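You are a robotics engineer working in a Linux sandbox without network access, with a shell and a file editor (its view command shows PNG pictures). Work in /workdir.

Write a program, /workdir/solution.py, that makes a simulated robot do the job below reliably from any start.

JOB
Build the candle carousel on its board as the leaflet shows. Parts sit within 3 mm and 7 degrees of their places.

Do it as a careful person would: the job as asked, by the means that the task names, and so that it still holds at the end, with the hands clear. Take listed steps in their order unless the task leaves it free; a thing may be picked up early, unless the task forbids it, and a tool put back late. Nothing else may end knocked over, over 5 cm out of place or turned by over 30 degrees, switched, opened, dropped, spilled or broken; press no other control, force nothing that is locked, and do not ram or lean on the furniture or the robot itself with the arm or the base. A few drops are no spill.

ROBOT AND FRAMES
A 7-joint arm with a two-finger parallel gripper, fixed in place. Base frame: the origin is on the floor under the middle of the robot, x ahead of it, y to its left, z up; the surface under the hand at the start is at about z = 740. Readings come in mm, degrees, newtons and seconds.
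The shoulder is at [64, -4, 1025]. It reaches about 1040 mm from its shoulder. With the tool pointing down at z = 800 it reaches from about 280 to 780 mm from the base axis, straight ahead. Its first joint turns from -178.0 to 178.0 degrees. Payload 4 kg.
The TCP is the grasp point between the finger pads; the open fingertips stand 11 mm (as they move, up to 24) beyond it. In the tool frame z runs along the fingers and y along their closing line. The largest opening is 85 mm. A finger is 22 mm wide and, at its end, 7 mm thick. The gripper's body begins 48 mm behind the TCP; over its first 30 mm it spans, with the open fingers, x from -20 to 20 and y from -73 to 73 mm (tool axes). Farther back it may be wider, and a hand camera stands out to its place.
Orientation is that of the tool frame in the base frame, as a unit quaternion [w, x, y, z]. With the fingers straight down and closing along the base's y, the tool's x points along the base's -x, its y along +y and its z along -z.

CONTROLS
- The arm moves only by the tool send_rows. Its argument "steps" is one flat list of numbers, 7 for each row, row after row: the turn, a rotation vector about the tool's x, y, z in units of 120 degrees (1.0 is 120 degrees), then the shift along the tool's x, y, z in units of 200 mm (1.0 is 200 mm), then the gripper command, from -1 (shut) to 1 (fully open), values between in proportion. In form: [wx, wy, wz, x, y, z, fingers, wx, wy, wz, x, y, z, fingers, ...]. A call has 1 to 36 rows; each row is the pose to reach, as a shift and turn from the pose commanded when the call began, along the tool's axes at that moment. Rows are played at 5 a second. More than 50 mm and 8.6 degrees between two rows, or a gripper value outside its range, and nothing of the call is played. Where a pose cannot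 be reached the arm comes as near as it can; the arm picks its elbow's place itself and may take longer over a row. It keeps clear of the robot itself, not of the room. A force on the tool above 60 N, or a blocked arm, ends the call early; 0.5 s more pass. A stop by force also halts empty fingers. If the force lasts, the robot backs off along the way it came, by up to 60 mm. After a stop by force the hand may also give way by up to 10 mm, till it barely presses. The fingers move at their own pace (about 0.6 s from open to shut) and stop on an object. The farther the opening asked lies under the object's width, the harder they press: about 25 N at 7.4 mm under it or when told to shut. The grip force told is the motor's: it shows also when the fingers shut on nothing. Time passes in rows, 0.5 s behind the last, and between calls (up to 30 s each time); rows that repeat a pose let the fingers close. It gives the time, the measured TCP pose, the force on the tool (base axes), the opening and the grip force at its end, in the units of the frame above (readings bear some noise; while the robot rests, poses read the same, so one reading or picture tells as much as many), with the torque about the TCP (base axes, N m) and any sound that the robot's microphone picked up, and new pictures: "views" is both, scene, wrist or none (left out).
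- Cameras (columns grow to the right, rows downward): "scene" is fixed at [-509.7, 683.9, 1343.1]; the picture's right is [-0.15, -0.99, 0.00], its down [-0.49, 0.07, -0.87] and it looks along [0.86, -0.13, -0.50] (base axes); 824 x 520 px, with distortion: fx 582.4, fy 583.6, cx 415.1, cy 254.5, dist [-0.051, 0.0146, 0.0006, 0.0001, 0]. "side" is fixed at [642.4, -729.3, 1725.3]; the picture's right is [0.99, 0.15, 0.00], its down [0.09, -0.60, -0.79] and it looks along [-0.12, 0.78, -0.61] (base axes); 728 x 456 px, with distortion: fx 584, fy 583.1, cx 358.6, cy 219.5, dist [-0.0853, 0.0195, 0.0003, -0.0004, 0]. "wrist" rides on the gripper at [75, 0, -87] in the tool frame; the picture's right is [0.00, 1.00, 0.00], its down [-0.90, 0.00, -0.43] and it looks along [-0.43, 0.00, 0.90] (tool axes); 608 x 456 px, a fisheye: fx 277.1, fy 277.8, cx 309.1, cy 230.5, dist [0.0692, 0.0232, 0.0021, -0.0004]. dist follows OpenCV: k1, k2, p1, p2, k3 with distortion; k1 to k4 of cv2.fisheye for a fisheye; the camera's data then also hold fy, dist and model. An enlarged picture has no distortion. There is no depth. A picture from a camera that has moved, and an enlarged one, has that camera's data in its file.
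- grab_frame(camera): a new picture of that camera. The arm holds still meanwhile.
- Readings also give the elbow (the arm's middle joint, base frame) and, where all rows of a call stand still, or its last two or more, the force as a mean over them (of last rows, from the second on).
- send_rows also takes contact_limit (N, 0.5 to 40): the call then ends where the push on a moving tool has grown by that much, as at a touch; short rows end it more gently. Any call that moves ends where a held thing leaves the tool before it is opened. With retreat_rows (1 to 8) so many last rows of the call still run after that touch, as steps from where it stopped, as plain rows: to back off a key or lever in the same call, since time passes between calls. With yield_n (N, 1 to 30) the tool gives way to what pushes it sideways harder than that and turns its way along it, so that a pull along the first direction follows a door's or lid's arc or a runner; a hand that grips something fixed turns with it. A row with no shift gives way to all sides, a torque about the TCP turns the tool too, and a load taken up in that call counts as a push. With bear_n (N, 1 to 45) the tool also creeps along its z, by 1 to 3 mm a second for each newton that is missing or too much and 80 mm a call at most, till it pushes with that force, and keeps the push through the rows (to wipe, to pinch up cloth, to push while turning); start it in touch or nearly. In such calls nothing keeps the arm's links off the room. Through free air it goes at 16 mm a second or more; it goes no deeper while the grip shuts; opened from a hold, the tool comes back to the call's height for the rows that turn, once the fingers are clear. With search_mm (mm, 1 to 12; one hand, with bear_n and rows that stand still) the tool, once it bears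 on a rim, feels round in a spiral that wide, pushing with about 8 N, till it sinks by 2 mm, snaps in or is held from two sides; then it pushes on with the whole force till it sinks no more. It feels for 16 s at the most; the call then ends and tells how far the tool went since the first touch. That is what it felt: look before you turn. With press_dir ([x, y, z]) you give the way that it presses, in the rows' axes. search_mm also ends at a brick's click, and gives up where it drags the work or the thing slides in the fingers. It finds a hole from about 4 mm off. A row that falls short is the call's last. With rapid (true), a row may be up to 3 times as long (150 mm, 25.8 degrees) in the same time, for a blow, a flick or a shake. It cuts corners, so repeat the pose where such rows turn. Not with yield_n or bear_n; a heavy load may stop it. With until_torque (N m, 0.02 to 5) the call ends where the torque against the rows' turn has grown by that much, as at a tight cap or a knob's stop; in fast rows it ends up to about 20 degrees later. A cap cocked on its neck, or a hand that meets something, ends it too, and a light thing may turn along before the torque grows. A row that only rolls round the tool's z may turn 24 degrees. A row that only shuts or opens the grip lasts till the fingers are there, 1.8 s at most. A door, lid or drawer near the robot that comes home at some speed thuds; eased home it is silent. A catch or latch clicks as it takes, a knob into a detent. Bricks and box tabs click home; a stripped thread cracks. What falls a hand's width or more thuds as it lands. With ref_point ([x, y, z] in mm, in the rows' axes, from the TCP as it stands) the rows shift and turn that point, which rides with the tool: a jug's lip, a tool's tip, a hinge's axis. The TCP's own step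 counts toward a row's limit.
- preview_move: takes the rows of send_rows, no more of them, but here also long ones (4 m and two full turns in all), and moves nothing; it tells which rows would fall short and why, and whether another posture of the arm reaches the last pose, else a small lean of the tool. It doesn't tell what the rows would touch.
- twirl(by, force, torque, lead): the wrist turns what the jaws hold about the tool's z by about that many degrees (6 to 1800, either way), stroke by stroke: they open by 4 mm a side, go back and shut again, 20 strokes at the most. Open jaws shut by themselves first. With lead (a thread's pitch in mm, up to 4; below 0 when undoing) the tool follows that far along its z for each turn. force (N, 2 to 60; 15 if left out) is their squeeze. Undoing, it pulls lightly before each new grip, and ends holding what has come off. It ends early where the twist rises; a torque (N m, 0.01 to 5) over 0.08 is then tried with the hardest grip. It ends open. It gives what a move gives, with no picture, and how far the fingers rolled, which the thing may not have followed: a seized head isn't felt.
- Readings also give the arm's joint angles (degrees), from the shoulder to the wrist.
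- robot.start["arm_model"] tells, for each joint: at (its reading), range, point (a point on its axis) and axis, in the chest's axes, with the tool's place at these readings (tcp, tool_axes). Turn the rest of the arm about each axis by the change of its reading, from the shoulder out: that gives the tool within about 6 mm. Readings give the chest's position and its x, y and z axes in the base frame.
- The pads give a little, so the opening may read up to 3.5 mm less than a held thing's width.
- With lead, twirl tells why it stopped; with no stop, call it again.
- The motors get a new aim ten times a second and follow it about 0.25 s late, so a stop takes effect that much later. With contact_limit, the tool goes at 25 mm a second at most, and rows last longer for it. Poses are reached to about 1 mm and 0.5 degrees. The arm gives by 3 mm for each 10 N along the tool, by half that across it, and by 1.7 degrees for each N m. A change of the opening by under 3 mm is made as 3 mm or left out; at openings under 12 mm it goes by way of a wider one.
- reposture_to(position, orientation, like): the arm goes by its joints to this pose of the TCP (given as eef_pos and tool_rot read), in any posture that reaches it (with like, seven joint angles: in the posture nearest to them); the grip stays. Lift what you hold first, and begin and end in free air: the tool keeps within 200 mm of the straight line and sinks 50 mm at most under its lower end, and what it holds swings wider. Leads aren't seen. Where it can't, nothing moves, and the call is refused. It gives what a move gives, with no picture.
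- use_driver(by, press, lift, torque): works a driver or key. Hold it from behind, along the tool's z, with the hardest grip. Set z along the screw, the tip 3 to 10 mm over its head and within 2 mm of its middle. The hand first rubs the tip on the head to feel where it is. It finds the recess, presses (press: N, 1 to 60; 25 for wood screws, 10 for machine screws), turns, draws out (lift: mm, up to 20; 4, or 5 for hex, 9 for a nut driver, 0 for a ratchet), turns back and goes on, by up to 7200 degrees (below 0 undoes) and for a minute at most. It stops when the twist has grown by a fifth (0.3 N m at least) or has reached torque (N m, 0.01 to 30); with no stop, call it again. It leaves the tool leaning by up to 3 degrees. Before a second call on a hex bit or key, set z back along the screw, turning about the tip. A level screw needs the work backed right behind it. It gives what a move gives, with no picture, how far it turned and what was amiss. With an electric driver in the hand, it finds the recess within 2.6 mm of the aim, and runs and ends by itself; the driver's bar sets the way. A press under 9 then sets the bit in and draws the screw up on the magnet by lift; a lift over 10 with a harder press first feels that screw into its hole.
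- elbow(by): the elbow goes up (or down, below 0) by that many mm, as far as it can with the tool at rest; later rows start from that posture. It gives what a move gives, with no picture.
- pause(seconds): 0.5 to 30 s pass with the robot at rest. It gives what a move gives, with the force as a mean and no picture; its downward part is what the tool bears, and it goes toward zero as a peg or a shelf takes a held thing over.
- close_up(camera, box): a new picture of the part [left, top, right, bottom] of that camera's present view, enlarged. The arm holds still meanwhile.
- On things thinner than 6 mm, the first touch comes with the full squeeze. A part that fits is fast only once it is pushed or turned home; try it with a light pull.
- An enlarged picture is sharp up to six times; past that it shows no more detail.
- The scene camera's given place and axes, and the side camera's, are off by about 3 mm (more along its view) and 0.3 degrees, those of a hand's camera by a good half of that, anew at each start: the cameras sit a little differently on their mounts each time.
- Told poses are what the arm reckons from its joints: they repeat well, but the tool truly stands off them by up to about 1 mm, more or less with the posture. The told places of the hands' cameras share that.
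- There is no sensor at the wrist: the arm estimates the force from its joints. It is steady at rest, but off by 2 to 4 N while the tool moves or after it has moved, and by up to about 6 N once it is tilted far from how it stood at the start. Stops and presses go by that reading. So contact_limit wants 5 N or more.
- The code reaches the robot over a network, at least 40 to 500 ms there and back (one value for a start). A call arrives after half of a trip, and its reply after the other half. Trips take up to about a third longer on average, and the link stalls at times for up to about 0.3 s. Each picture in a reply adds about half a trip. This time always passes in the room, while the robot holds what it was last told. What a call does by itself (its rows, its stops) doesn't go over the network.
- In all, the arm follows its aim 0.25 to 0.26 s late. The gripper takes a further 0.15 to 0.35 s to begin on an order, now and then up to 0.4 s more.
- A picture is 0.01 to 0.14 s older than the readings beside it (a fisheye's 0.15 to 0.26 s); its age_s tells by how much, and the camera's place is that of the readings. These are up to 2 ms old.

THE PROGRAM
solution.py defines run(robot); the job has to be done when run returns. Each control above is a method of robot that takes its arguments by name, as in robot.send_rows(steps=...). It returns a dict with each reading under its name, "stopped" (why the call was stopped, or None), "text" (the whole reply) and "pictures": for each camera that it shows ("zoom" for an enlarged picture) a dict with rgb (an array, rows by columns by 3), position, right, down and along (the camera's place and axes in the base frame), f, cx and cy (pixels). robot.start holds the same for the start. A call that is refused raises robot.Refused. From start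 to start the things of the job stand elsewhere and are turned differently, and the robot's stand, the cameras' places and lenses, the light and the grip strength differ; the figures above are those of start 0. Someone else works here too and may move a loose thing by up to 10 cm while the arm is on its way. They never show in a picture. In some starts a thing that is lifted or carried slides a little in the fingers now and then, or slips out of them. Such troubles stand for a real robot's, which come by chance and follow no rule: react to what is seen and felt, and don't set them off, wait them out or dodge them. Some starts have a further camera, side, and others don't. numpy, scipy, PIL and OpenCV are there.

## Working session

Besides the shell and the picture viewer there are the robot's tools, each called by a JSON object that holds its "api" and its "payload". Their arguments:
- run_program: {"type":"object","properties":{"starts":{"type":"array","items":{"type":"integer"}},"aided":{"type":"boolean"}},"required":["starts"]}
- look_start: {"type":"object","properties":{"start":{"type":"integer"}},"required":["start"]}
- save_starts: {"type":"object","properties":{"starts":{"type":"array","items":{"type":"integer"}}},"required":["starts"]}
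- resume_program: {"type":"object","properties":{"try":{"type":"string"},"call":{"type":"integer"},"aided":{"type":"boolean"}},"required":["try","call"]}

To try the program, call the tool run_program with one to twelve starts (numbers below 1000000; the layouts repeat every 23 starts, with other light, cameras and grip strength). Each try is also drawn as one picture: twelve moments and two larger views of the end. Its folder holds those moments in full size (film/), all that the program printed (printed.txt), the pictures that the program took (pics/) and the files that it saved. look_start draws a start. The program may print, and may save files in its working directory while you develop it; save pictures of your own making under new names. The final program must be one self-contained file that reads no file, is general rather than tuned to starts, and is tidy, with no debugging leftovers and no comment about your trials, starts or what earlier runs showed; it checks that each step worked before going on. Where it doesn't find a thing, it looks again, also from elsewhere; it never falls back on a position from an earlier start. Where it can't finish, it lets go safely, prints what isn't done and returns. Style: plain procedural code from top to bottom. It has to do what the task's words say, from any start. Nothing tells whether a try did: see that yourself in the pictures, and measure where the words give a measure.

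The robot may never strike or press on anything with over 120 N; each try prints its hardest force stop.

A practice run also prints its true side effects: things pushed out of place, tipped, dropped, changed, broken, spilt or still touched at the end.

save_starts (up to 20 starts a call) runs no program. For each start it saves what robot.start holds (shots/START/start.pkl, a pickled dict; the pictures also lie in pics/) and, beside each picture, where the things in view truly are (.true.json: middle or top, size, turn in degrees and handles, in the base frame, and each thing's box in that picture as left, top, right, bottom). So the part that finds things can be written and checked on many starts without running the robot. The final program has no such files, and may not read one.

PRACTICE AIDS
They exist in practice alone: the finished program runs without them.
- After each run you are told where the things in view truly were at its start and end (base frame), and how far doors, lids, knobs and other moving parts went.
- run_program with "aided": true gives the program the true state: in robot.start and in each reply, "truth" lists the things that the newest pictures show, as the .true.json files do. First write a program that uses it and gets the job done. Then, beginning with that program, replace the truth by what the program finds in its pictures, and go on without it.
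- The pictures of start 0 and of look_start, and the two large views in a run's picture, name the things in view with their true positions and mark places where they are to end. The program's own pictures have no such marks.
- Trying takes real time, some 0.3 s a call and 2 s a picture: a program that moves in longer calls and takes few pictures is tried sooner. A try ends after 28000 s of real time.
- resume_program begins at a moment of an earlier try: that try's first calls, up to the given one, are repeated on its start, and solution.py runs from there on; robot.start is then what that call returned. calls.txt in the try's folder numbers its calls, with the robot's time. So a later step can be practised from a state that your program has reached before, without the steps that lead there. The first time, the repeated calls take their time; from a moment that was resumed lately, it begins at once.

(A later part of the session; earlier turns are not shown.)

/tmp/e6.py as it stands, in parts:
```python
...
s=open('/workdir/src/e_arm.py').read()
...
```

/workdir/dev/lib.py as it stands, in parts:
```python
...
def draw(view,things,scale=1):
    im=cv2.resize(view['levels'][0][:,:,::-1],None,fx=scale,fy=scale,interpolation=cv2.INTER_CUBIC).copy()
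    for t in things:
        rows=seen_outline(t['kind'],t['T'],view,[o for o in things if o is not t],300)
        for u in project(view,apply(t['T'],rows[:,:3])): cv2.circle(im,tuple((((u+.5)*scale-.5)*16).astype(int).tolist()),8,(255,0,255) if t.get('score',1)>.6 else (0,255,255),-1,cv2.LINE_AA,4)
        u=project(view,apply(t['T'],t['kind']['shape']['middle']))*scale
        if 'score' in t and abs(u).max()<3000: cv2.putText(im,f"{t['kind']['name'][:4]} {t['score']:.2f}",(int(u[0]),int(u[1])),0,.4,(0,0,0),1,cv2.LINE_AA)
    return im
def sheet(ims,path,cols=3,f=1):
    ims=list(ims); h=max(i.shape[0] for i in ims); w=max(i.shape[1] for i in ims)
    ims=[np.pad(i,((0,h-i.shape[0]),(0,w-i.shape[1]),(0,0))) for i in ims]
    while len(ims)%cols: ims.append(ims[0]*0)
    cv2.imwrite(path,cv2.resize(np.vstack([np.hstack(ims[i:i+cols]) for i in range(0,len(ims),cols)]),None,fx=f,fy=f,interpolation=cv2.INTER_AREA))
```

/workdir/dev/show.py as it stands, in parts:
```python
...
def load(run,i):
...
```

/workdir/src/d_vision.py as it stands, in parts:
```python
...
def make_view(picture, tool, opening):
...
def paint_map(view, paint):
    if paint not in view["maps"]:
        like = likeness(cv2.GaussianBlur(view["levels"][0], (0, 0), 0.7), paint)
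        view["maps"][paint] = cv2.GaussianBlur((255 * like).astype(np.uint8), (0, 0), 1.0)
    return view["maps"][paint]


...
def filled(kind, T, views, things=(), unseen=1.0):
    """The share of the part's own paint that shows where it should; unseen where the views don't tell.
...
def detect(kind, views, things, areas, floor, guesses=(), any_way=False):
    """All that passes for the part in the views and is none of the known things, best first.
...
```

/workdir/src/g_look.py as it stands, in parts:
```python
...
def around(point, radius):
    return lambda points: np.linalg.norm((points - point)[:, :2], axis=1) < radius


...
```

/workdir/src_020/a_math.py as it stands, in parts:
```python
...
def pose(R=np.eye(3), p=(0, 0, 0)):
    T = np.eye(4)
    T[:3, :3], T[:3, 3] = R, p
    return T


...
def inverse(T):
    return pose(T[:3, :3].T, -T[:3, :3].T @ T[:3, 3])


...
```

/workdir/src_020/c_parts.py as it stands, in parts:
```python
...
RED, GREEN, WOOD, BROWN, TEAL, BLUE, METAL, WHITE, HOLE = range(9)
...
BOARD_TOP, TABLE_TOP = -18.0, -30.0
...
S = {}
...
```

```bash
cd /workdir && sed -n 250,432p src/d_vision.py; sed -n 1,135p src/g_look.py
```

```text
        rows = outline_points(kind["shape"], kind["shape"]["middle"] + 280 * unit(np.add(key, 0.01)), 120)
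        rows = rows[(rows[:, 6] == kind["paint"]) & (rows[:, 7] == 0)]
        if len(rows) < 12:
            rows = np.c_[np.tile(kind["shape"]["middle"], (12, 1)), np.zeros((12, 5))]
        kind["outlines"][key] = rows[np.linspace(0, len(rows), 48, endpoint=False).astype(int), :6]
    return kind["outlines"][key]


def either_side(view, poses, rows):
    """Pixels just inside and just outside the outline, for many poses at once."""
    X = rows[..., :3] @ poses[:, :3, :3].transpose(0, 2, 1) + poses[:, None, :3, 3]
    u = project(view, X)
    n = unit(project(view, X + rows[..., 3:6] @ poses[:, :3, :3].transpose(0, 2, 1)) - u)
    return u - 2.2 * n, u + 3.0 * n


def contrast(kind, inside, outside):
    gain = 5 if kind["paint"] == WHITE else 1.5
    return np.clip(gain * (inside - outside), -0.3, 1) * np.minimum(2 * inside, 1) * 0.75 + 0.25 * inside


def search_turns(kind, any_way):
    """Ways in which a loose part commonly lies, or may lie at all, about a point in its paint,
    with that point's height over the support."""
    shape = kind["shape"]
    skin = shape["skin"][shape["skin"][:, 6] == kind["paint"], :3]
    anchor = np.array([60, 0, 6]) if kind["name"] == "vane" else skin.mean(0)
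    turns, heights = [], []
    for rest in kind["rests"]:
        if not any_way and min(angle(rest[2, :3], up) for up in kind["ups"]) > 15:
            continue
        span = np.linalg.norm(apply(rest, shape["corners"] - anchor)[:, :2], axis=1).max()
        if kind["round"] and abs(rest[2, 2]) > 0.99:
            leans = [(0, 0)] + [(a, yaw) for a in (18, 36) for yaw in range(0, 360, 40) if shape["radius"] < 55]
            ways = [turn("z", yaw) @ turn("y", a) @ rest for a, yaw in leans]
        else:
            whole = {"base": 45, "beam": 180}.get(kind["name"], 360)
            ways = [turn("z", yaw) @ rest for yaw in np.arange(0, whole, min(230 / span, 20))]
        turns += [T @ shift(*-anchor) for T in ways]
        heights += [-apply(rest, shape["corners"] - anchor)[:, 2].min()] * len(ways)
    return np.array(turns), np.array(heights)


def sightings(kind, view, allowed, level, any_way):
    """Rough poses, each with a score, of what looks like the part in one view.
    allowed tells which points of the plane z = level are to be searched."""
    if any_way not in kind["turns"]:
        kind["turns"][any_way] = search_turns(kind, any_way)
    turns, heights = kind["turns"][any_way]
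    like, eye = paint_map(view, kind["paint"]), camera(view)[:3, 3]
    flat = np.pad(like, 400).ravel()
    spacing = 4 if kind["paint"] == WHITE else 3
    pixels = np.argwhere(like[::spacing, ::spacing] > 130)[:, ::-1] * spacing
    points = on_level(view, pixels, level + 10)
    pixels = pixels[allowed(points) & in_sight(view, points)] if len(pixels) else pixels
    tiles = pixels // 36 @ [1, 100]
    found = []
    for tile in np.unique(tiles):
        seeds = pixels[tiles == tile]
        if len(seeds) < 3:
            continue
        middle = seeds.mean(0, keepdims=True)
        poses = turns.copy()
        poses[:, :3, 3] += on_level(view, middle, level + heights)
        eyes = np.einsum("kji,kj->ki", poses[:, :3, :3], eye - poses[:, :3, 3])
        rows = np.array([template(kind, e) for e in eyes])
        inside, outside = (np.rint(np.clip(p - middle, -399, 399)).astype(np.int32) @ np.int32([1, like.shape[1] + 800])
                           for p in either_side(view, poses, rows))
        at = ((seeds + 400) @ [1, like.shape[1] + 800]).astype(np.int32)
        rough = flat[at[:, None, None] + inside[:, ::4]].sum(2, np.int16)
        rough -= flat[at[:, None, None] + outside[:, ::4]].sum(2, np.int16) // 2
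        i, k = np.unravel_index(np.argsort(-rough, axis=None)[:500], rough.shape)
        scores = contrast(kind, flat[at[i, None] + inside[k]] / 255, flat[at[i, None] + outside[k]] / 255).mean(1)
        for best in np.argsort(-scores)[:40:4]:
            if scores[best] > 0.4:
                place = on_level(view, seeds[i[best], None], level + heights[k[best]])[0]
                found.append((scores[best], moved(turns[k[best]], place), view))
    return found


def settle(kind, T, views, things, along):
    """Random search near a rough pose for the best contrast in all views; along is the line of
    sight on which it was found."""
    chance = np.random.default_rng(1)
    middle, best = kind["shape"]["middle"], 0.0
    for spread in (1.0, 0.6, 0.35):
        poses = np.repeat(T[None], 200, 0)
        pivot = apply(T, middle)
        R = Rotation.from_rotvec(chance.normal(size=(200, 3)) * spread * [0.16, 0.16, 0.05]).as_matrix()
        by = (chance.normal(size=(200, 3)) * 1.5 + chance.normal(size=(200, 1)) * 10 * along) * spread
        R[:20] = np.eye(3)
        by[:20] = np.linspace(-27, 30, 20)[:, None] * along * spread
        poses[:, :3, :3] = R @ T[:3, :3]
        poses[:, :3, 3] = pivot + by - poses[:, :3, :3] @ middle
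        total, count = np.zeros(200), 8
        for view in views:
            rows = template(kind, apply(inverse(T), camera(view)[:3, 3]))
            rows = rows[in_sight(view, apply(T, rows[:, :3]), things)]
            inside, outside = (read_map(view, kind["paint"], p) for p in either_side(view, poses, rows))
            total, count = total + contrast(kind, inside, outside).sum(1), count + len(rows)
        T, best = poses[total.argmax()], total.max() / count
    return T, best


def middle_of(thing):
    return apply(thing["T"], thing["kind"]["shape"]["middle"])


def gap(kind, A, B):
    """How far the part's body lies apart in two poses, whichever way round a round part is."""
    shape = kind["shape"]
    if kind["round"]:
        ends = shape["middle"] + np.outer([-1, 1], UP) * shape["radius"] * 0.8
        return np.linalg.norm(apply(A, ends) - apply(B, ends), axis=1).max()
    corners = shape["corners"][::4]
    return min(np.linalg.norm(apply(A, corners) - apply(B @ twin, corners), axis=1).max() for twin in kind["twins"])


def doubles(thing, other, views):
    """Whether a part lies in another one, or shows in the very same place in all the views."""
    skin, shape = thing["kind"]["shape"]["skin"], other["kind"]["shape"]
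    X = apply(thing["T"], skin[::len(skin) // 100 + 1, :3])
    points = apply(inverse(other["T"]), X)
    if np.linalg.norm(points - shape["middle"], axis=1).min() > shape["radius"] + 30:
        return False
    if np.mean(np.min([depth_outside(s, points) for s in shape["solids"]], axis=0) < 2.0) > 0.35:
        return True
    return thing["kind"]["paint"] == other["kind"]["paint"] and all(
        behind_things(v, X + 60 * unit(X - camera(v)[:3, 3]), [other]).mean() > 0.7 for v in views)


def best_views(views, point, count=3):
    near = [v for v in views if in_sight(v, point[None])[0] and unit(camera(v)[:3, 3] - point)[2] > 0.55]
    return sorted(near, key=lambda v: np.linalg.norm(camera(v)[:3, 3] - point))[:count]


def judged(kind, T, views, things, reach=5.0):
    """A part fitted from a rough pose, with its score."""
    T, share = fit(kind, T, views, things, reach, most=90)
    if kind["count"] > 2 and share > 0.3:
        T, share = fit(kind, turned_to_marks(kind, T, views, things), views, things, 3.0, most=90)
    return dict(kind=kind, T=T, score=share * min(filled(kind, T, views, things) / 0.8, 1), seat=None, tries=0, misses=0)


def detect(kind, views, things, areas, floor, guesses=(), any_way=False):
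    """All that passes for the part in the views and is none of the known things, best first.
    areas: pairs of a test for the points to search and about how high the part's support lies there.
    floor: gives the height of the ground under points."""
    rough = []
    for view, (allowed, level) in itertools.product(views, areas):
        def its_own(points, view=view, allowed=allowed):
            distances = [np.linalg.norm(points - camera(v)[:3, 3], axis=1) + 999 * ~in_sight(v, points) for v in views]
            mine = np.linalg.norm(points - camera(view)[:3, 3], axis=1)
            unknown = ~behind_things(view, points - 30 * unit(camera(view)[:3, 3] - points),
                                     [t for t in things if t["kind"]["paint"] == kind["paint"]])
            return allowed(points) & unknown & (mine < 1.08 * np.min(distances, axis=0))
        rough += sightings(kind, view, its_own, level, any_way)
    rough = [(2.0, T, None) for T in guesses] + sorted(rough, key=lambda r: -r[0])
    tried, found = [], []
    for score, T, view in rough:
        middle = apply(T, kind["shape"]["middle"])
        near = best_views(views, middle)
        crowd = [t for t in found if np.linalg.norm(middle_of(t) - middle) < 25]
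        if (not near or len(tried) > 55 + 15 * len(areas) + len(guesses) or len(crowd) > 3
                or any(t["score"] > 0.9 for t in crowd) or any(gap(kind, T, other) < 9 for other in tried)):
            continue
        tried.append(T)
        if view is not None:
            T, score = settle(kind, T, near, things, unit(camera(view)[:3, 3] - middle))
        if score > 0.42:
            found.append(judged(kind, T, near, things))
        log("   try", kind["name"], middle.round(), round(score, 2), round(found[-1]["score"], 2) if score > 0.42 else "")  # DBG
    kept = []
    for thing in sorted(found, key=lambda t: -t["score"]):
        near, points = best_views(views, middle_of(thing)), apply(thing["T"], kind["cloud"])
        if (thing["score"] > 0.4 and (points[:, 2] - floor(points)).min() > -14
                and not any(doubles(thing, other, near) for other in kept + list(things))):
            kept.append(thing)
    return kept


def calibrate(base, views):
    """Fits the base's pose and the hand camera's true place on its mount together, from views of


# ---------------------------------------------------------------- looking

def wide_view(reply=None):
    reply = reply or S["robot"].grab_frame(camera="wrist")
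    return make_view(reply["pictures"]["wrist"], S["tool"], S["reading"]["opening"])


def close_view(points, margin=10):
    """An enlarged picture of the part of the hand camera's view that holds the points."""
    pixels = project(dict(S["lens"], told=S["tool"] @ S["eye"]), points)
    size = S["lens"]["size"]
    low, high = np.clip(pixels.min(0), 0, size), np.clip(pixels.max(0), 0, size)
    half = int(np.clip((high - low).max() * 0.54 + margin, 45, 200))
    middle = np.clip((low + high) / 2, half + 1, size - half - 1).astype(int)
    reply = S["robot"].close_up(camera="wrist", box=[int(v) for v in (*(middle - half), *(middle + half))])
    return make_view(reply["pictures"]["zoom"], S["tool"], S["reading"]["opening"])


def around(point, radius):
    return lambda points: np.linalg.norm((points - point)[:, :2], axis=1) < radius


def on_table(points):
    x, y, _ = on_board(points).T
    return (np.abs(x - 20) < 500) & (y > -205) & (y < 340)


def sight_base(view):
    """A rough pose of the base, from a view with the hand above the table."""
    level = S["table"] - TABLE_TOP + BOARD_TOP
    found = detect(S["kinds"]["base"], [view], [], [(around(S["tool"][:3, 3], 420), level)], lambda _: level - 30)
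    return found[0]["T"] if found and found[0]["score"] > 0.6 else None


def align_readings(views):
    """Finds the camera's told place on the tool, and by how much the tool's readings stand off the camera's."""
    A = np.vstack([np.c_[v["tool"][:3, :3], np.eye(3, 2)] for v in views])
    x = np.linalg.lstsq(A, np.concatenate([v["told"][:3, 3] - v["tool"][:3, 3] for v in views]), rcond=None)[0]
    turns = Rotation.from_matrix([v["tool"][:3, :3].T @ v["told"][:3, :3] for v in views])
    S["eye"], S["offset"] = pose(turns.mean().as_matrix(), x[:3]), np.r_[x[3:], 0]
    S["aim"], S["tool"] = moved(S["aim"], S["offset"]), moved(S["tool"], S["offset"])
    log("eye", x)  # DBG


def find_base():
    """Finds the base, and with it the board and the true place of the hand camera."""
    home, kind = S["aim"], S["kinds"]["base"]
    if not raise_elbow():
        turn_shoulder_back(moved(home, max(0, S["table"] + 380 - home[2, 3]) * UP))
    T = sight_base(S["lens"])
    for swivel, roll in ((0, 150), (-25, 0), (25, 0), (-50, 0), (50, 0)):
        if T is None:
            tool = turn("z", swivel) @ home @ turn("z", roll)
            play(paced(sweep(S["aim"], tool), 45) + [tool] * 2)
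            T = sight_base(wide_view())
    if T is None:
        raise Trouble("the base was not found")
    top = np.r_[T[:2, 3], S["table"] - TABLE_TOP]
    outward, views = heading(top - S["arm"]["shoulder"]), []
    for roll, tilt in ((150, 0), (90, 20), (0, 0), (-90, 20)):
        tool = shift(*top) @ turn("z", outward + roll) @ turn("y", -tilt) @ turn("x", 180) @ shift(-15, 0, -185)
        play(paced(sweep(S["aim"], tool), 45) + [tool] * 3)
        views.append(close_view(apply(T, kind["shape"]["corners"]), 14))
    align_readings(views + [S["lens"]])
    T = fit(kind, shift(*top) @ turn("z", heading(T[:3, 0])), views, (), 9, (9, 9, 9, 0.1, 0.1, 5), 1.0)[0]
    T = turned_to_marks(kind, T, views)
    base = dict(kind=kind, T=T if T[:3, 1] @ (top - S["arm"]["shoulder"]) > 0 else T @ turn("z", 180), seat=None)
    share = calibrate(base, views)
    log("base", base["T"][:3, 3], heading(base["T"][:3, 0]), share, S["mount"][:3, 3], np.degrees(rotvec(S["mount"][:3, :3])))  # DBG
    keep("base", views, [base])  # DBG
    if share < 0.3:
        raise Trouble("the base could not be measured")
    S["base"], S["board"], S["things"] = base, base["T"], [base, dict(kind=S["kinds"]["racks"], T=base["T"], seat=None)]
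    board = apply(base["T"], np.vstack([circle(r, BOARD_TOP) for r in (112, 125)]))
    pixels = [project(v, board[in_sight(v, board)]).astype(int) for v in views]
    grey = np.median(np.vstack([v["levels"][0][p[:, 1], p[:, 0]] for v, p in zip(views, pixels)]), axis=0)
    S["grey"] = np.float32(180 * np.clip(grey / grey.mean(), 0.92, 1.08))


def find_leaflet(views):
    """Points on the leaflet, which leans away from its lower edge behind the board. It stands where the
    widest stretch of the table shows in no view; narrower ones are glare or cloths."""
    grid = np.stack(np.meshgrid(np.arange(-650, 450, 5.0), np.arange(175, 400, 5.0), [TABLE_TOP]), -1)[:, :, 0]
    points = apply(S["board"], grid.reshape(-1, 3))
    blue = np.full(len(points), -1.0)
    for view in views:
        facing = (points - camera(view)[:3, 3]) @ S["board"][:3, :3] @ [0, 1, -0.42] > 0
        seen = np.flatnonzero(in_sight(view, points) & facing)
        seen = seen[~behind_things(view, points[seen], loose())]
        blue[seen] = np.maximum(blue[seen], read_map(view, BLUE, project(view, points[seen])))
    covered = np.uint8((blue >= 0) & (blue < 0.8)).reshape(grid.shape[:2])
    count, labels, stats, _ = cv2.connectedComponentsWithStats(cv2.morphologyEx(covered, cv2.MORPH_OPEN, np.ones((5, 11))))
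    paper = labels == max(range(1, count), key=lambda k: stats[k, cv2.CC_STAT_WIDTH], default=-1)
    edge = grid[paper.argmax(0), np.arange(paper.shape[1])][paper.any(0)]
    return apply(S["board"], (edge[:, None] + np.outer(np.arange(0, 285, 6), [0, 0.42, 1])).reshape(-1, 3))


def in_racks(kind):
    """Poses at which a part may stand in its rack."""
    B = S["board"]
    racks = {"post": [B @ shift(x, 116, -9) for x in (170, 235, 300)],
             "vane": [B @ shift(-125.7 - 46 * k, 35, -1.5) @ turn("z", 90) @ turn("y", 2) for k in range(6)]}
    return racks.get(kind["name"], [])


def lacking(kind):
    return kind["number"] - sum(t["kind"] is kind for t in S["things"])


def doubt(thing, views):
    """What speaks against a sighting: it hangs in the air, shows in one view alone or has failed a close look.
    That it stands in its rack speaks for it."""
    kind, points, middle = thing["kind"], cloud_of(thing), middle_of(thing)
    afloat = min((points[:, 2] - ground(points)).min(), obstacles(S["things"]).query(points)[0].min()) > 15
    afloat |= not on_table(middle)
    alone = len(best_views(views, middle)) < 2
    failed = sum(t["kind"] is kind and gap(kind, t["T"], thing["T"]) < 15 for t in S["struck"])
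    racked = any(np.linalg.norm(middle_of(dict(thing, T=T)) - middle) < 12 for T in in_racks(kind))
    return 0.25 * afloat + 0.12 * alone + 0.08 * failed - 0.15 * (racked and not failed)


def add_found(kind, views, allowed, any_way, guesses=(), least=0.55, on_top=False):
    """Looks in the views for parts of a kind that are not known yet; with on_top, also on what is built."""
    if lacking(kind):
        B = S["board"]
        top = max([0] + [on_board(cloud_of(t))[:, 2].max() for t in S["things"] if t["seat"] and on_top])
        areas = [(allowed, B[2, 3] + BOARD_TOP)] + [(around(B[:3, 3], 130), B[2, 3] + z) for z in np.arange(10, top, 40)]
        found = detect(kind, views, S["things"], areas, ground, guesses, any_way)
        found = sorted((dict(t, score=t["score"] - doubt(t, views)) for t in found), key=lambda t: -t["score"])
        found = [t for t in found if t["score"] > least]
        log("found", kind["name"], any_way, [(on_board(middle_of(t)).round(), round(t["score"], 2)) for t in found])  # DBG
        S["things"] += found[:lacking(kind)]
```

```bash
cd /workdir && cat dev/lib.py; cat dev/t_survey.py; cat dev/show.py; cat runs/020_start144/pics/006_wrist.json; sed -n 1,75p src/c_parts.py
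```

```text
import sys,time,pickle
sys.path.insert(0,'/workdir/dev')
VERB=[0]
def log(*a):
    if VERB[0]: print(*[round(float(x),2) if isinstance(x,(float,np.floating)) else x for x in a])
for f in ('a_math','b_shape','c_parts','d_vision'): exec(compile(open(f'/workdir/src/{f}.py').read(),f,'exec'))
from ds import *
S['mount']=np.eye(4); S['grey']=np.float32([180,180,180])
def draw(view,things,scale=1):
    im=cv2.resize(view['levels'][0][:,:,::-1],None,fx=scale,fy=scale,interpolation=cv2.INTER_CUBIC).copy()
    for t in things:
        rows=seen_outline(t['kind'],t['T'],view,[o for o in things if o is not t],300)
        for u in project(view,apply(t['T'],rows[:,:3])): cv2.circle(im,tuple((((u+.5)*scale-.5)*16).astype(int).tolist()),8,(255,0,255) if t.get('score',1)>.6 else (0,255,255),-1,cv2.LINE_AA,4)
        u=project(view,apply(t['T'],t['kind']['shape']['middle']))*scale
        if 'score' in t and abs(u).max()<3000: cv2.putText(im,f"{t['kind']['name'][:4]} {t['score']:.2f}",(int(u[0]),int(u[1])),0,.4,(0,0,0),1,cv2.LINE_AA)
    return im
def sheet(ims,path,cols=3,f=1):
    ims=list(ims); h=max(i.shape[0] for i in ims); w=max(i.shape[1] for i in ims)
    ims=[np.pad(i,((0,h-i.shape[0]),(0,w-i.shape[1]),(0,0))) for i in ims]
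    while len(ims)%cols: ims.append(ims[0]*0)
    cv2.imwrite(path,cv2.resize(np.vstack([np.hstack(ims[i:i+cols]) for i in range(0,len(ims),cols)]),None,fx=f,fy=f,interpolation=cv2.INTER_AREA))
exec(open('/workdir/dev/t_vane.py').read().split("if sys.argv")[0])
import glob,os
for run in sys.argv[1:]:
    f=sorted(glob.glob(f'/workdir/runs/{run}/keep/*survey*')); t0=time.time()
    D=restore(run,os.path.basename(f[0])[:3]); views=D['views']; old=loose()
    S['things']=others(*old); S['room']=np.zeros((0,3))
    kinds = [k for k in S["kinds"].values() if "holds" in k]
    for kind in kinds: add_found(kind, views, on_table, False, in_racks(kind), 0.66)
    for kind in kinds: add_found(kind, views, on_table, True, least=0.45, on_top=True)
    new=loose(); same=lambda a,b:a['kind']['name']==b['kind']['name'] and np.linalg.norm(middle_of(a)-middle_of(b))<12
    d=lambda t:(t['kind']['name'],on_board(middle_of(t)).round().tolist(),round(float(t['score']),2))
    print(run,len(old),len(new),'gone',[d(a) for a in old if not any(same(a,b) for b in new)],'new',[d(a) for a in new if not any(same(a,b) for b in old)],'weak',[d(a) for a in new if a['score']<0.7],round(time.time()-t0),flush=True)
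# usage: show.py run idx... -> v/s.png
import sys,glob
exec(open('/workdir/dev/lib.py').read())
np.set_printoptions(suppress=True,precision=2,linewidth=250)
def kit():
    import os
    describe_kit(); return S['kinds']
K=kit()
def load(run,i):
    D=pickle.load(open(glob.glob(f'/workdir/runs/{run}/keep/{int(i):03d}_*')[0],'rb'))
    S['mount'],S['grey']=D['mount'],D['grey']
    vs=[]
    for v in D['views']:
        v=dict(v,levels=[cv2.imdecode(v['jpg'],1)],maps={})
        for _ in range(3): v['levels'].append(cv2.pyrDown(v['levels'][-1]))
        vs.append(v)
    D['views']=vs; D['things']=[dict(t,kind=K[t['name']],seat=None,tries=0,misses=0) for t in D['things']]
    return D
if __name__=='__main__' and sys.argv[0].endswith('show.py'):
    ims=[]; run=sys.argv[1]; f=1; cols=3
    for a in sys.argv[2:]:
        if a.startswith('f='): f=float(a[2:]); continue
        if a.startswith('c='): cols=int(a[2:]); continue
        if '_start' in a: run=a; continue
        raw=a.endswith('r'); D=load(run,a.rstrip('r'))
        for v in D['views']:
            im=draw(v,[] if raw else [t for t in D['things'] if t['name']!='racks'])
            cv2.putText(im,f"{run[4:]} {a} {D['tag']}",(4,14),0,.5,(0,255,255),1,cv2.LINE_AA); ims.append(im)
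    sheet(ims,'/workdir/v/s.png',min(cols,len(ims)),f)
{"position": [515.0, 130.8, 1142.3], "right": [0.4994, -0.8664, -0.0012], "down": [-0.782, -0.4513, 0.4301], "along": [-0.3732, -0.2138, -0.9028], "f": 277.1, "cx": 309.1, "cy": 230.5, "fy": 277.8, "dist": [0.0692, 0.0232, 0.0021, -0.0004], "model": "fisheye", "age_s": 0.226}

# ---------------------------------------------------------------- the kit and the hand

RED, GREEN, WOOD, BROWN, TEAL, BLUE, METAL, WHITE, HOLE = range(9)
PAINTS = np.array([  # hue from, to, fading over; its drift with saturation; least saturation; least chroma
    [-8, 6, 4, 20, 0.30, 0.08], [100, 162, 12, 0, 0.30, 0.05], [28, 57, 3, -15, 0.15, 0.20],
    [8, 25, 4, 0, 0.13, 0.06], [170, 197, 8, 0, 0.18, 0.08], [203, 222, 6, 0, 0.12, 0.05]]
    + 3 * [[0, 0, 1, 0, 1, 1]], np.float32)
BOARD = (380.0, 164.0)
BOARD_TOP, TABLE_TOP = -18.0, -30.0
RACKS = [(150, 320, 101, 131, 4), (150, 320, 19, 45, -6), (278, 328, -97, -47, -2), (-372, -105, 24, 46, -2),
         (95, 104, -13, 13, -8), (-104, -95, -13, 13, -8), (-13, 13, 95, 104, -8), (-13, 13, -104, -95, -8)]
X_AXIS, Y_AXIS = np.eye(3)[:2]
S = {}


def hole(radius, z, x=0.0, y=0.0, side=1):
    return HOLE, circle(radius, z, x, y), side * UP


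def tip_reach(width):
    """How far the fingertips stand beyond the TCP at this opening."""
    return np.sqrt(57.15 ** 2 - (width / 2 - 4.9) ** 2) - 32.5


def hand_boxes(width):
    """Boxes (x, y, z ranges) round the half of the hand on the tool's +y; the camera comes last."""
    h, t = width / 2, tip_reach(width)
    return np.array([
        (-11, 11, h, h + 7, t - 38, t), (-7.5, 7.5, h, h + 13.5, t - 38, t - 5),
        (-15, 15, h, h + 17, t - 58, t - 37), (-15, 15, h + 10, h + 32, t - 62, t - 43),
        (-20, 20, h, 52 + 0.27 * width, -50, t - 50), (-20, 20, 0, 62 + 0.15 * width, -100, -48),
        (-39, 39, 0, 43, -170, -98), (-48, 48, 0, 48, -350, -170), (-55, -29, 0, 18, -121, -82),
        (35, 79, 0, 46, -168, -134), (38, 98, 0, 18, -125, -82)], float)


def resting_turns(kind):
    """Rotations in which the part lies steady on a flat top."""
    corners = kind["shape"]["corners"] - kind["weight"]
    found = [UP] if kind["name"] == "tree" else []
    for up in -unit(np.unique(ConvexHull(corners).equations[:, :3].round(4), axis=0)):
        near = circle(0.1, 1, count=24) @ swing(UP, up).T
        if kind["round"]:
            up = np.array([np.hypot(up[0], up[1]), 0, up[2]])
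            near = np.array([turn("y", a)[:3, :3] @ up for a in (-5, 5)])
        heights = -(unit(np.vstack([up, near])) @ corners.T).min(1)
        if heights.argmin() == 0 and all(angle(up, twin[:3, :3] @ other) > 12 for other in found for twin in kind["twins"]):
            found.append(up)
    return [pose(swing(up, UP)) for up in found]


def patch(width, axis, x=(0, 0), y=(0, 0), z=(0, 0), cost=0.0):
    """A place to grip: the points where the pads touch, seen along the closing axis."""
    points = np.stack(np.meshgrid(*[np.linspace(a, b, int(b - a) + 1) for a, b in (x, y, z)]), -1)
    return dict(width=width, axis=axis, points=points.reshape(-1, 3), cost=cost)


def describe(name, paint, pieces, marks=(), twins=1, weight=(0, 0, 0), **more):
    """twins: in how many turns about its z the part looks the same; 0 for any."""
    kind = dict(name=name, paint=paint, shape=make_shape(pieces, marks), round=twins not in (1, 2), count=twins,
                twins=[turn("z", 360 * k / max(twins, 1)) for k in range(max(twins, 1))],
                weight=np.array(weight, float), outlines={}, turns={}, **more)
    cloud = kind["shape"]["cloud"]
    kind["cloud"] = cloud[thinned(cloud, 3.0)]
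    if name == "beam":
        kind["twins"] += [T @ shift(0, 0, 11) @ turn("x", 180) for T in kind["twins"]]
    kind["rests"] = resting_turns(kind) if "holds" in more else [np.eye(4)]
    S["kinds"][name] = kind
    return kind


def describe_kit():
    """Shapes of the parts. number: how many the kit has. sink: how deep a part goes into its seat.
    ups: which way is up in the part as it commonly lies. squeeze: how far the fingers may shut on
```

```bash
cd /workdir && cat dev/t_vane.py | head -40; cat > dev/t_base.py <<'E'
# usage: t_base.py run pics...   offline sight_base from a run's own pictures
exec(open('/workdir/dev/t_vane.py').read().split("if sys.argv")[0])
import json
EYE=pose(np.array([[0,1,0],[-0.903,0,-0.43],[-0.43,0,0.903]]).T,[75,0,-87])
def picview(path,opening=85):
    j=json.load(open(path[:-4]+'.json')); j['rgb']=cv2.imread(path)[:,:,::-1]
    v=make_view(j,None,opening)
    if j.get('model')=='fisheye': v['tool']=v['told']@inverse(EYE)
    return v
if sys.argv[0].endswith('t_base.py'):
    run=sys.argv[1]; ims=[]; VERB[0]=1
    S['table']=740.0
    for p in sorted(glob.glob(f'/workdir/runs/{run}/pics/*_wrist.png'))[:6]:
        v=picview(p); S['tool']=v['tool']
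        level = S["table"] - TABLE_TOP + BOARD_TOP
        found = detect(S["kinds"]["base"], [v], [], [(around(S["tool"][:3, 3], 420), level)], lambda _: level - 30)
        print(p[-14:],[(t['T'][:3,3].round(),round(t['score'],2),round(filled(t['kind'],t['T'],[v]),2)) for t in found])
        ims.append(draw(v,found)); ims.append(cv2.cvtColor(paint_map(v,BROWN),cv2.COLOR_GRAY2BGR))
    sheet(ims,'/workdir/v/s.png',4,0.7)
E
python dev/t_base.py 020_start144 | cut -c1-150 | awk '/try/{n++; if(n<6)print; next}{n=0;print}'
```

```text
exec(open('/workdir/dev/state.py').read())
import time
def log(*a): pass
def setup(run,i):
    D=restore(run,i); allt=S['things']; thing=allt[-1]
    S['things']=[t for t in allt if t['seated'] or t['name'] in('base','racks')]; reseat(); S['things']=allt
    return thing
if sys.argv[0].endswith('t_vane.py'):
  for arg in sys.argv[1:]:
    run,i=arg.split(':'); thing=setup(run,i); k=thing['kind']; t0=time.time()
    print(arg,'up',thing['T'][2,:3],'x dir on board',(inverse(S['board'])@thing['T'])[:3,0],'can_take',can_take(thing,others(thing)),'alone',can_take(thing,[S['base']]))
  for r in k['rests']:
    print('rest up',r[2,:3],'tilt',round(angle(r[:3,2],UP)),'usual',min(angle(r[2,:3],u) for u in k['ups'])<15, 'weight h',round(-apply(r,k['shape']['corners']-k['weight'])[:,2].min(),1))
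/000_wrist.png []
/006_wrist.png []
/008_wrist.png []
/011_wrist.png []
/013_wrist.png []
/016_wrist.png []
```

View /workdir/v/s.png

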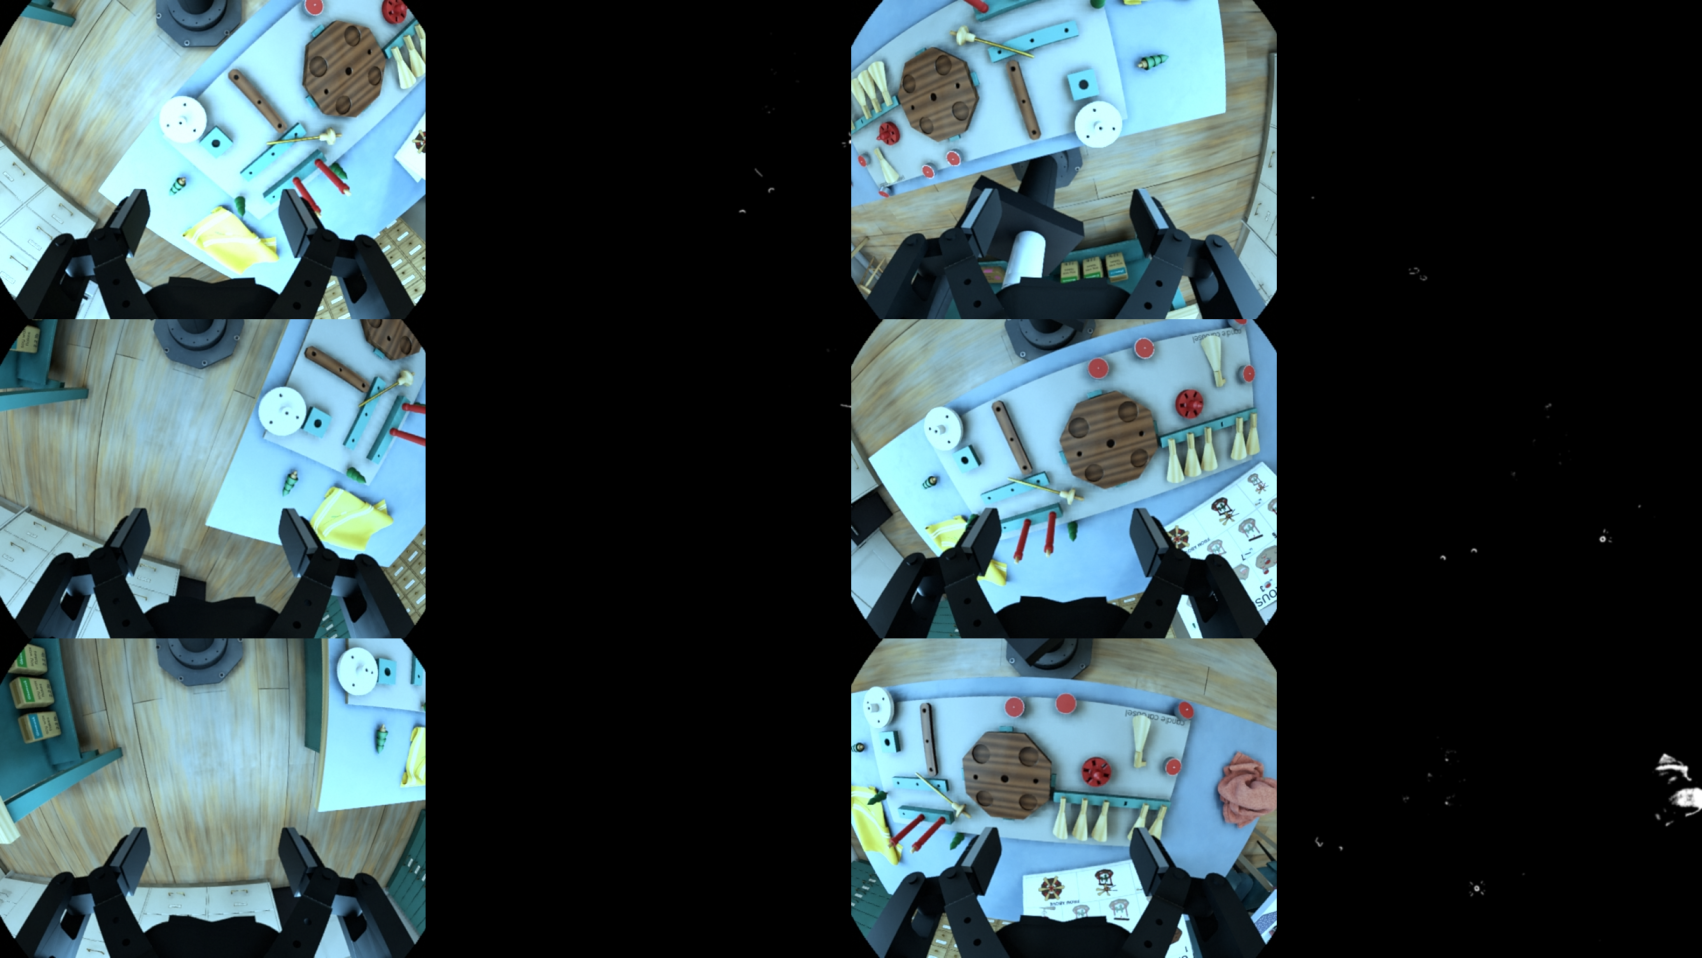

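```bash
cd /workdir && sed -n 1,140p runs/020_start145/calls.txt | awk '{printf "%s:%s:%s ",$1,$2,$4} END{print ""}'; ls runs/020_start145/pics/*.png | sed -n 1,60p | xargs -n1 basename | tr '\n' ' '; python - <<'E'
import cv2,glob,numpy as np
fs=[f for f in sorted(glob.glob('/workdir/runs/020_start145/pics/*.png')) if 'wrist' in f or 'zoom' in f][:48]
ims=[]
for f in fs[:6]+fs[18:48]:
    im=cv2.imread(f); s=280/max(im.shape[:2]); im=cv2.resize(im,None,fx=s,fy=s,interpolation=cv2.INTER_AREA); im=np.pad(im,((0,280-im.shape[0]),(0,280-im.shape[1]),(0,0)))
    cv2.putText(im,f[-13:-4],(3,14),0,.5,(0,255,255),1); ims.append(im)
cv2.imwrite('/workdir/v/s.png',np.vstack([np.hstack(ims[i:i+6]) for i in range(0,36,6)]))
E
```

```text
1:4.9:send_rows 2:5.0:close_up 3:8.2:send_rows 4:8.3:close_up 5:12.2:send_rows 6:12.4:close_up 7:16.3:send_rows 8:16.5:close_up 9:20.7:send_rows 10:22.8:elbow 11:23.8:send_rows 12:26.6:send_rows 13:28.1:elbow 14:29.2:send_rows 15:32.0:send_rows 16:34.9:send_rows 17:37.7:send_rows 18:40.5:send_rows 19:43.2:send_rows 20:45.8:send_rows 21:48.6:send_rows 22:51.5:send_rows 23:55.3:send_rows 24:88.8:send_rows 25:91.4:send_rows 26:94.2:send_rows 27:97.2:send_rows 28:100.0:send_rows 29:103.3:send_rows 30:105.9:send_rows 31:108.8:send_rows 32:111.6:send_rows 33:114.4:send_rows 34:117.2:send_rows 35:151.5:send_rows 36:151.8:close_up 37:155.6:send_rows 38:155.8:close_up 39:161.9:send_rows 40:163.3:elbow 41:164.4:send_rows 42:164.5:close_up 43:165.9:send_rows 44:168.5:send_rows 45:170.2:send_rows 46:172.7:send_rows 47:172.8:close_up 48:176.3:send_rows 49:176.4:close_up 50:176.7:close_up 51:178.3:send_rows 52:179.8:send_rows 53:181.0:send_rows 54:183.5:send_rows 55:185.6:send_rows 56:187.7:send_rows 57:187.9:close_up 58:188.1:close_up 59:189.7:send_rows 60:191.2:send_rows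 61:192.4:send_rows 62:194.8:send_rows 63:196.9:send_rows 64:199.1:send_rows 65:199.2:close_up 66:199.5:close_up 67:201.1:send_rows 68:202.3:send_rows 69:203.6:send_rows 70:206.0:send_rows 71:208.0:send_rows 72:210.4:send_rows 73:210.6:close_up 74:212.8:send_rows 75:212.9:close_up 76:214.5:send_rows 77:215.8:send_rows 78:217.0:send_rows 79:219.2:send_rows 80:221.1:send_rows 81:227.5:send_rows 82:227.6:close_up 83:229.2:send_rows 84:231.1:send_rows 85:232.9:send_rows 86:235.0:send_rows 87:237.3:send_rows 88:239.8:send_rows 89:241.2:elbow 90:242.2:send_rows 91:242.4:close_up 92:245.5:send_rows 93:245.7:close_up 94:249.0:send_rows 95:249.1:close_up 96:250.6:send_rows 97:253.2:send_rows 98:254.9:send_rows 99:257.3:send_rows 100:257.5:close_up 101:263.8:send_rows 102:264.0:close_up 103:264.2:close_up 104:265.8:send_rows 105:267.1:send_rows 106:268.3:send_rows 107:270.8:send_rows 108:272.9:send_rows 109:275.0:send_rows 110:275.1:close_up 111:275.4:close_up 112:277.4:send_rows 113:278.8:send_rows 114:280.1:send_rows 115:282.8:send_rows 116:284.8:send_rows 117:291.6:send_rows 118:291.8:close_up 119:293.8:send_rows 120:295.6:send_rows 121:297.5:send_rows 122:299.5:send_rows 123:301.8:send_rows 124:303.9:send_rows 125:304.1:close_up 126:307.2:send_rows 127:307.4:close_up 128:310.6:send_rows 129:310.8:close_up 130:312.2:send_rows 131:314.9:send_rows 132:316.5:send_rows 133:319.0:send_rows 134:319.1:close_up 135:325.4:send_rows 136:325.6:close_up 137:325.9:close_up 138:327.4:send_rows 139:328.9:send_rows 140:330.1:send_rows 
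000_scene.png 000_side.png 000_wrist.png 002_zoom.png 005_zoom.png 008_zoom.png 010_zoom.png 011_wrist.png 014_wrist.png 015_wrist.png 018_wrist.png 019_wrist.png 021_wrist.png 022_wrist.png 024_wrist.png 025_wrist.png 027_wrist.png 028_wrist.png 030_wrist.png 031_wrist.png 033_wrist.png 035_wrist.png 036_wrist.png 038_wrist.png 039_wrist.png 041_wrist.png 042_wrist.png 044_wrist.png 045_wrist.png 047_wrist.png 048_wrist.png 049_wrist.png 051_zoom.png 052_wrist.png 053_zoom.png 058_zoom.png 064_zoom.png 066_zoom.png 067_zoom.png 075_zoom.png 076_zoom.png 084_zoom.png 085_zoom.png 093_zoom.png 095_zoom.png 1000_zoom.png 1007_zoom.png 1008_zoom.png 1015_zoom.png 1016_zoom.png 1023_zoom.png 1025_zoom.png 1032_zoom.png 103_zoom.png 110_wrist.png 112_wrist.png 114_zoom.png 115_wrist.png 116_zoom.png 118_zoom.png 
```

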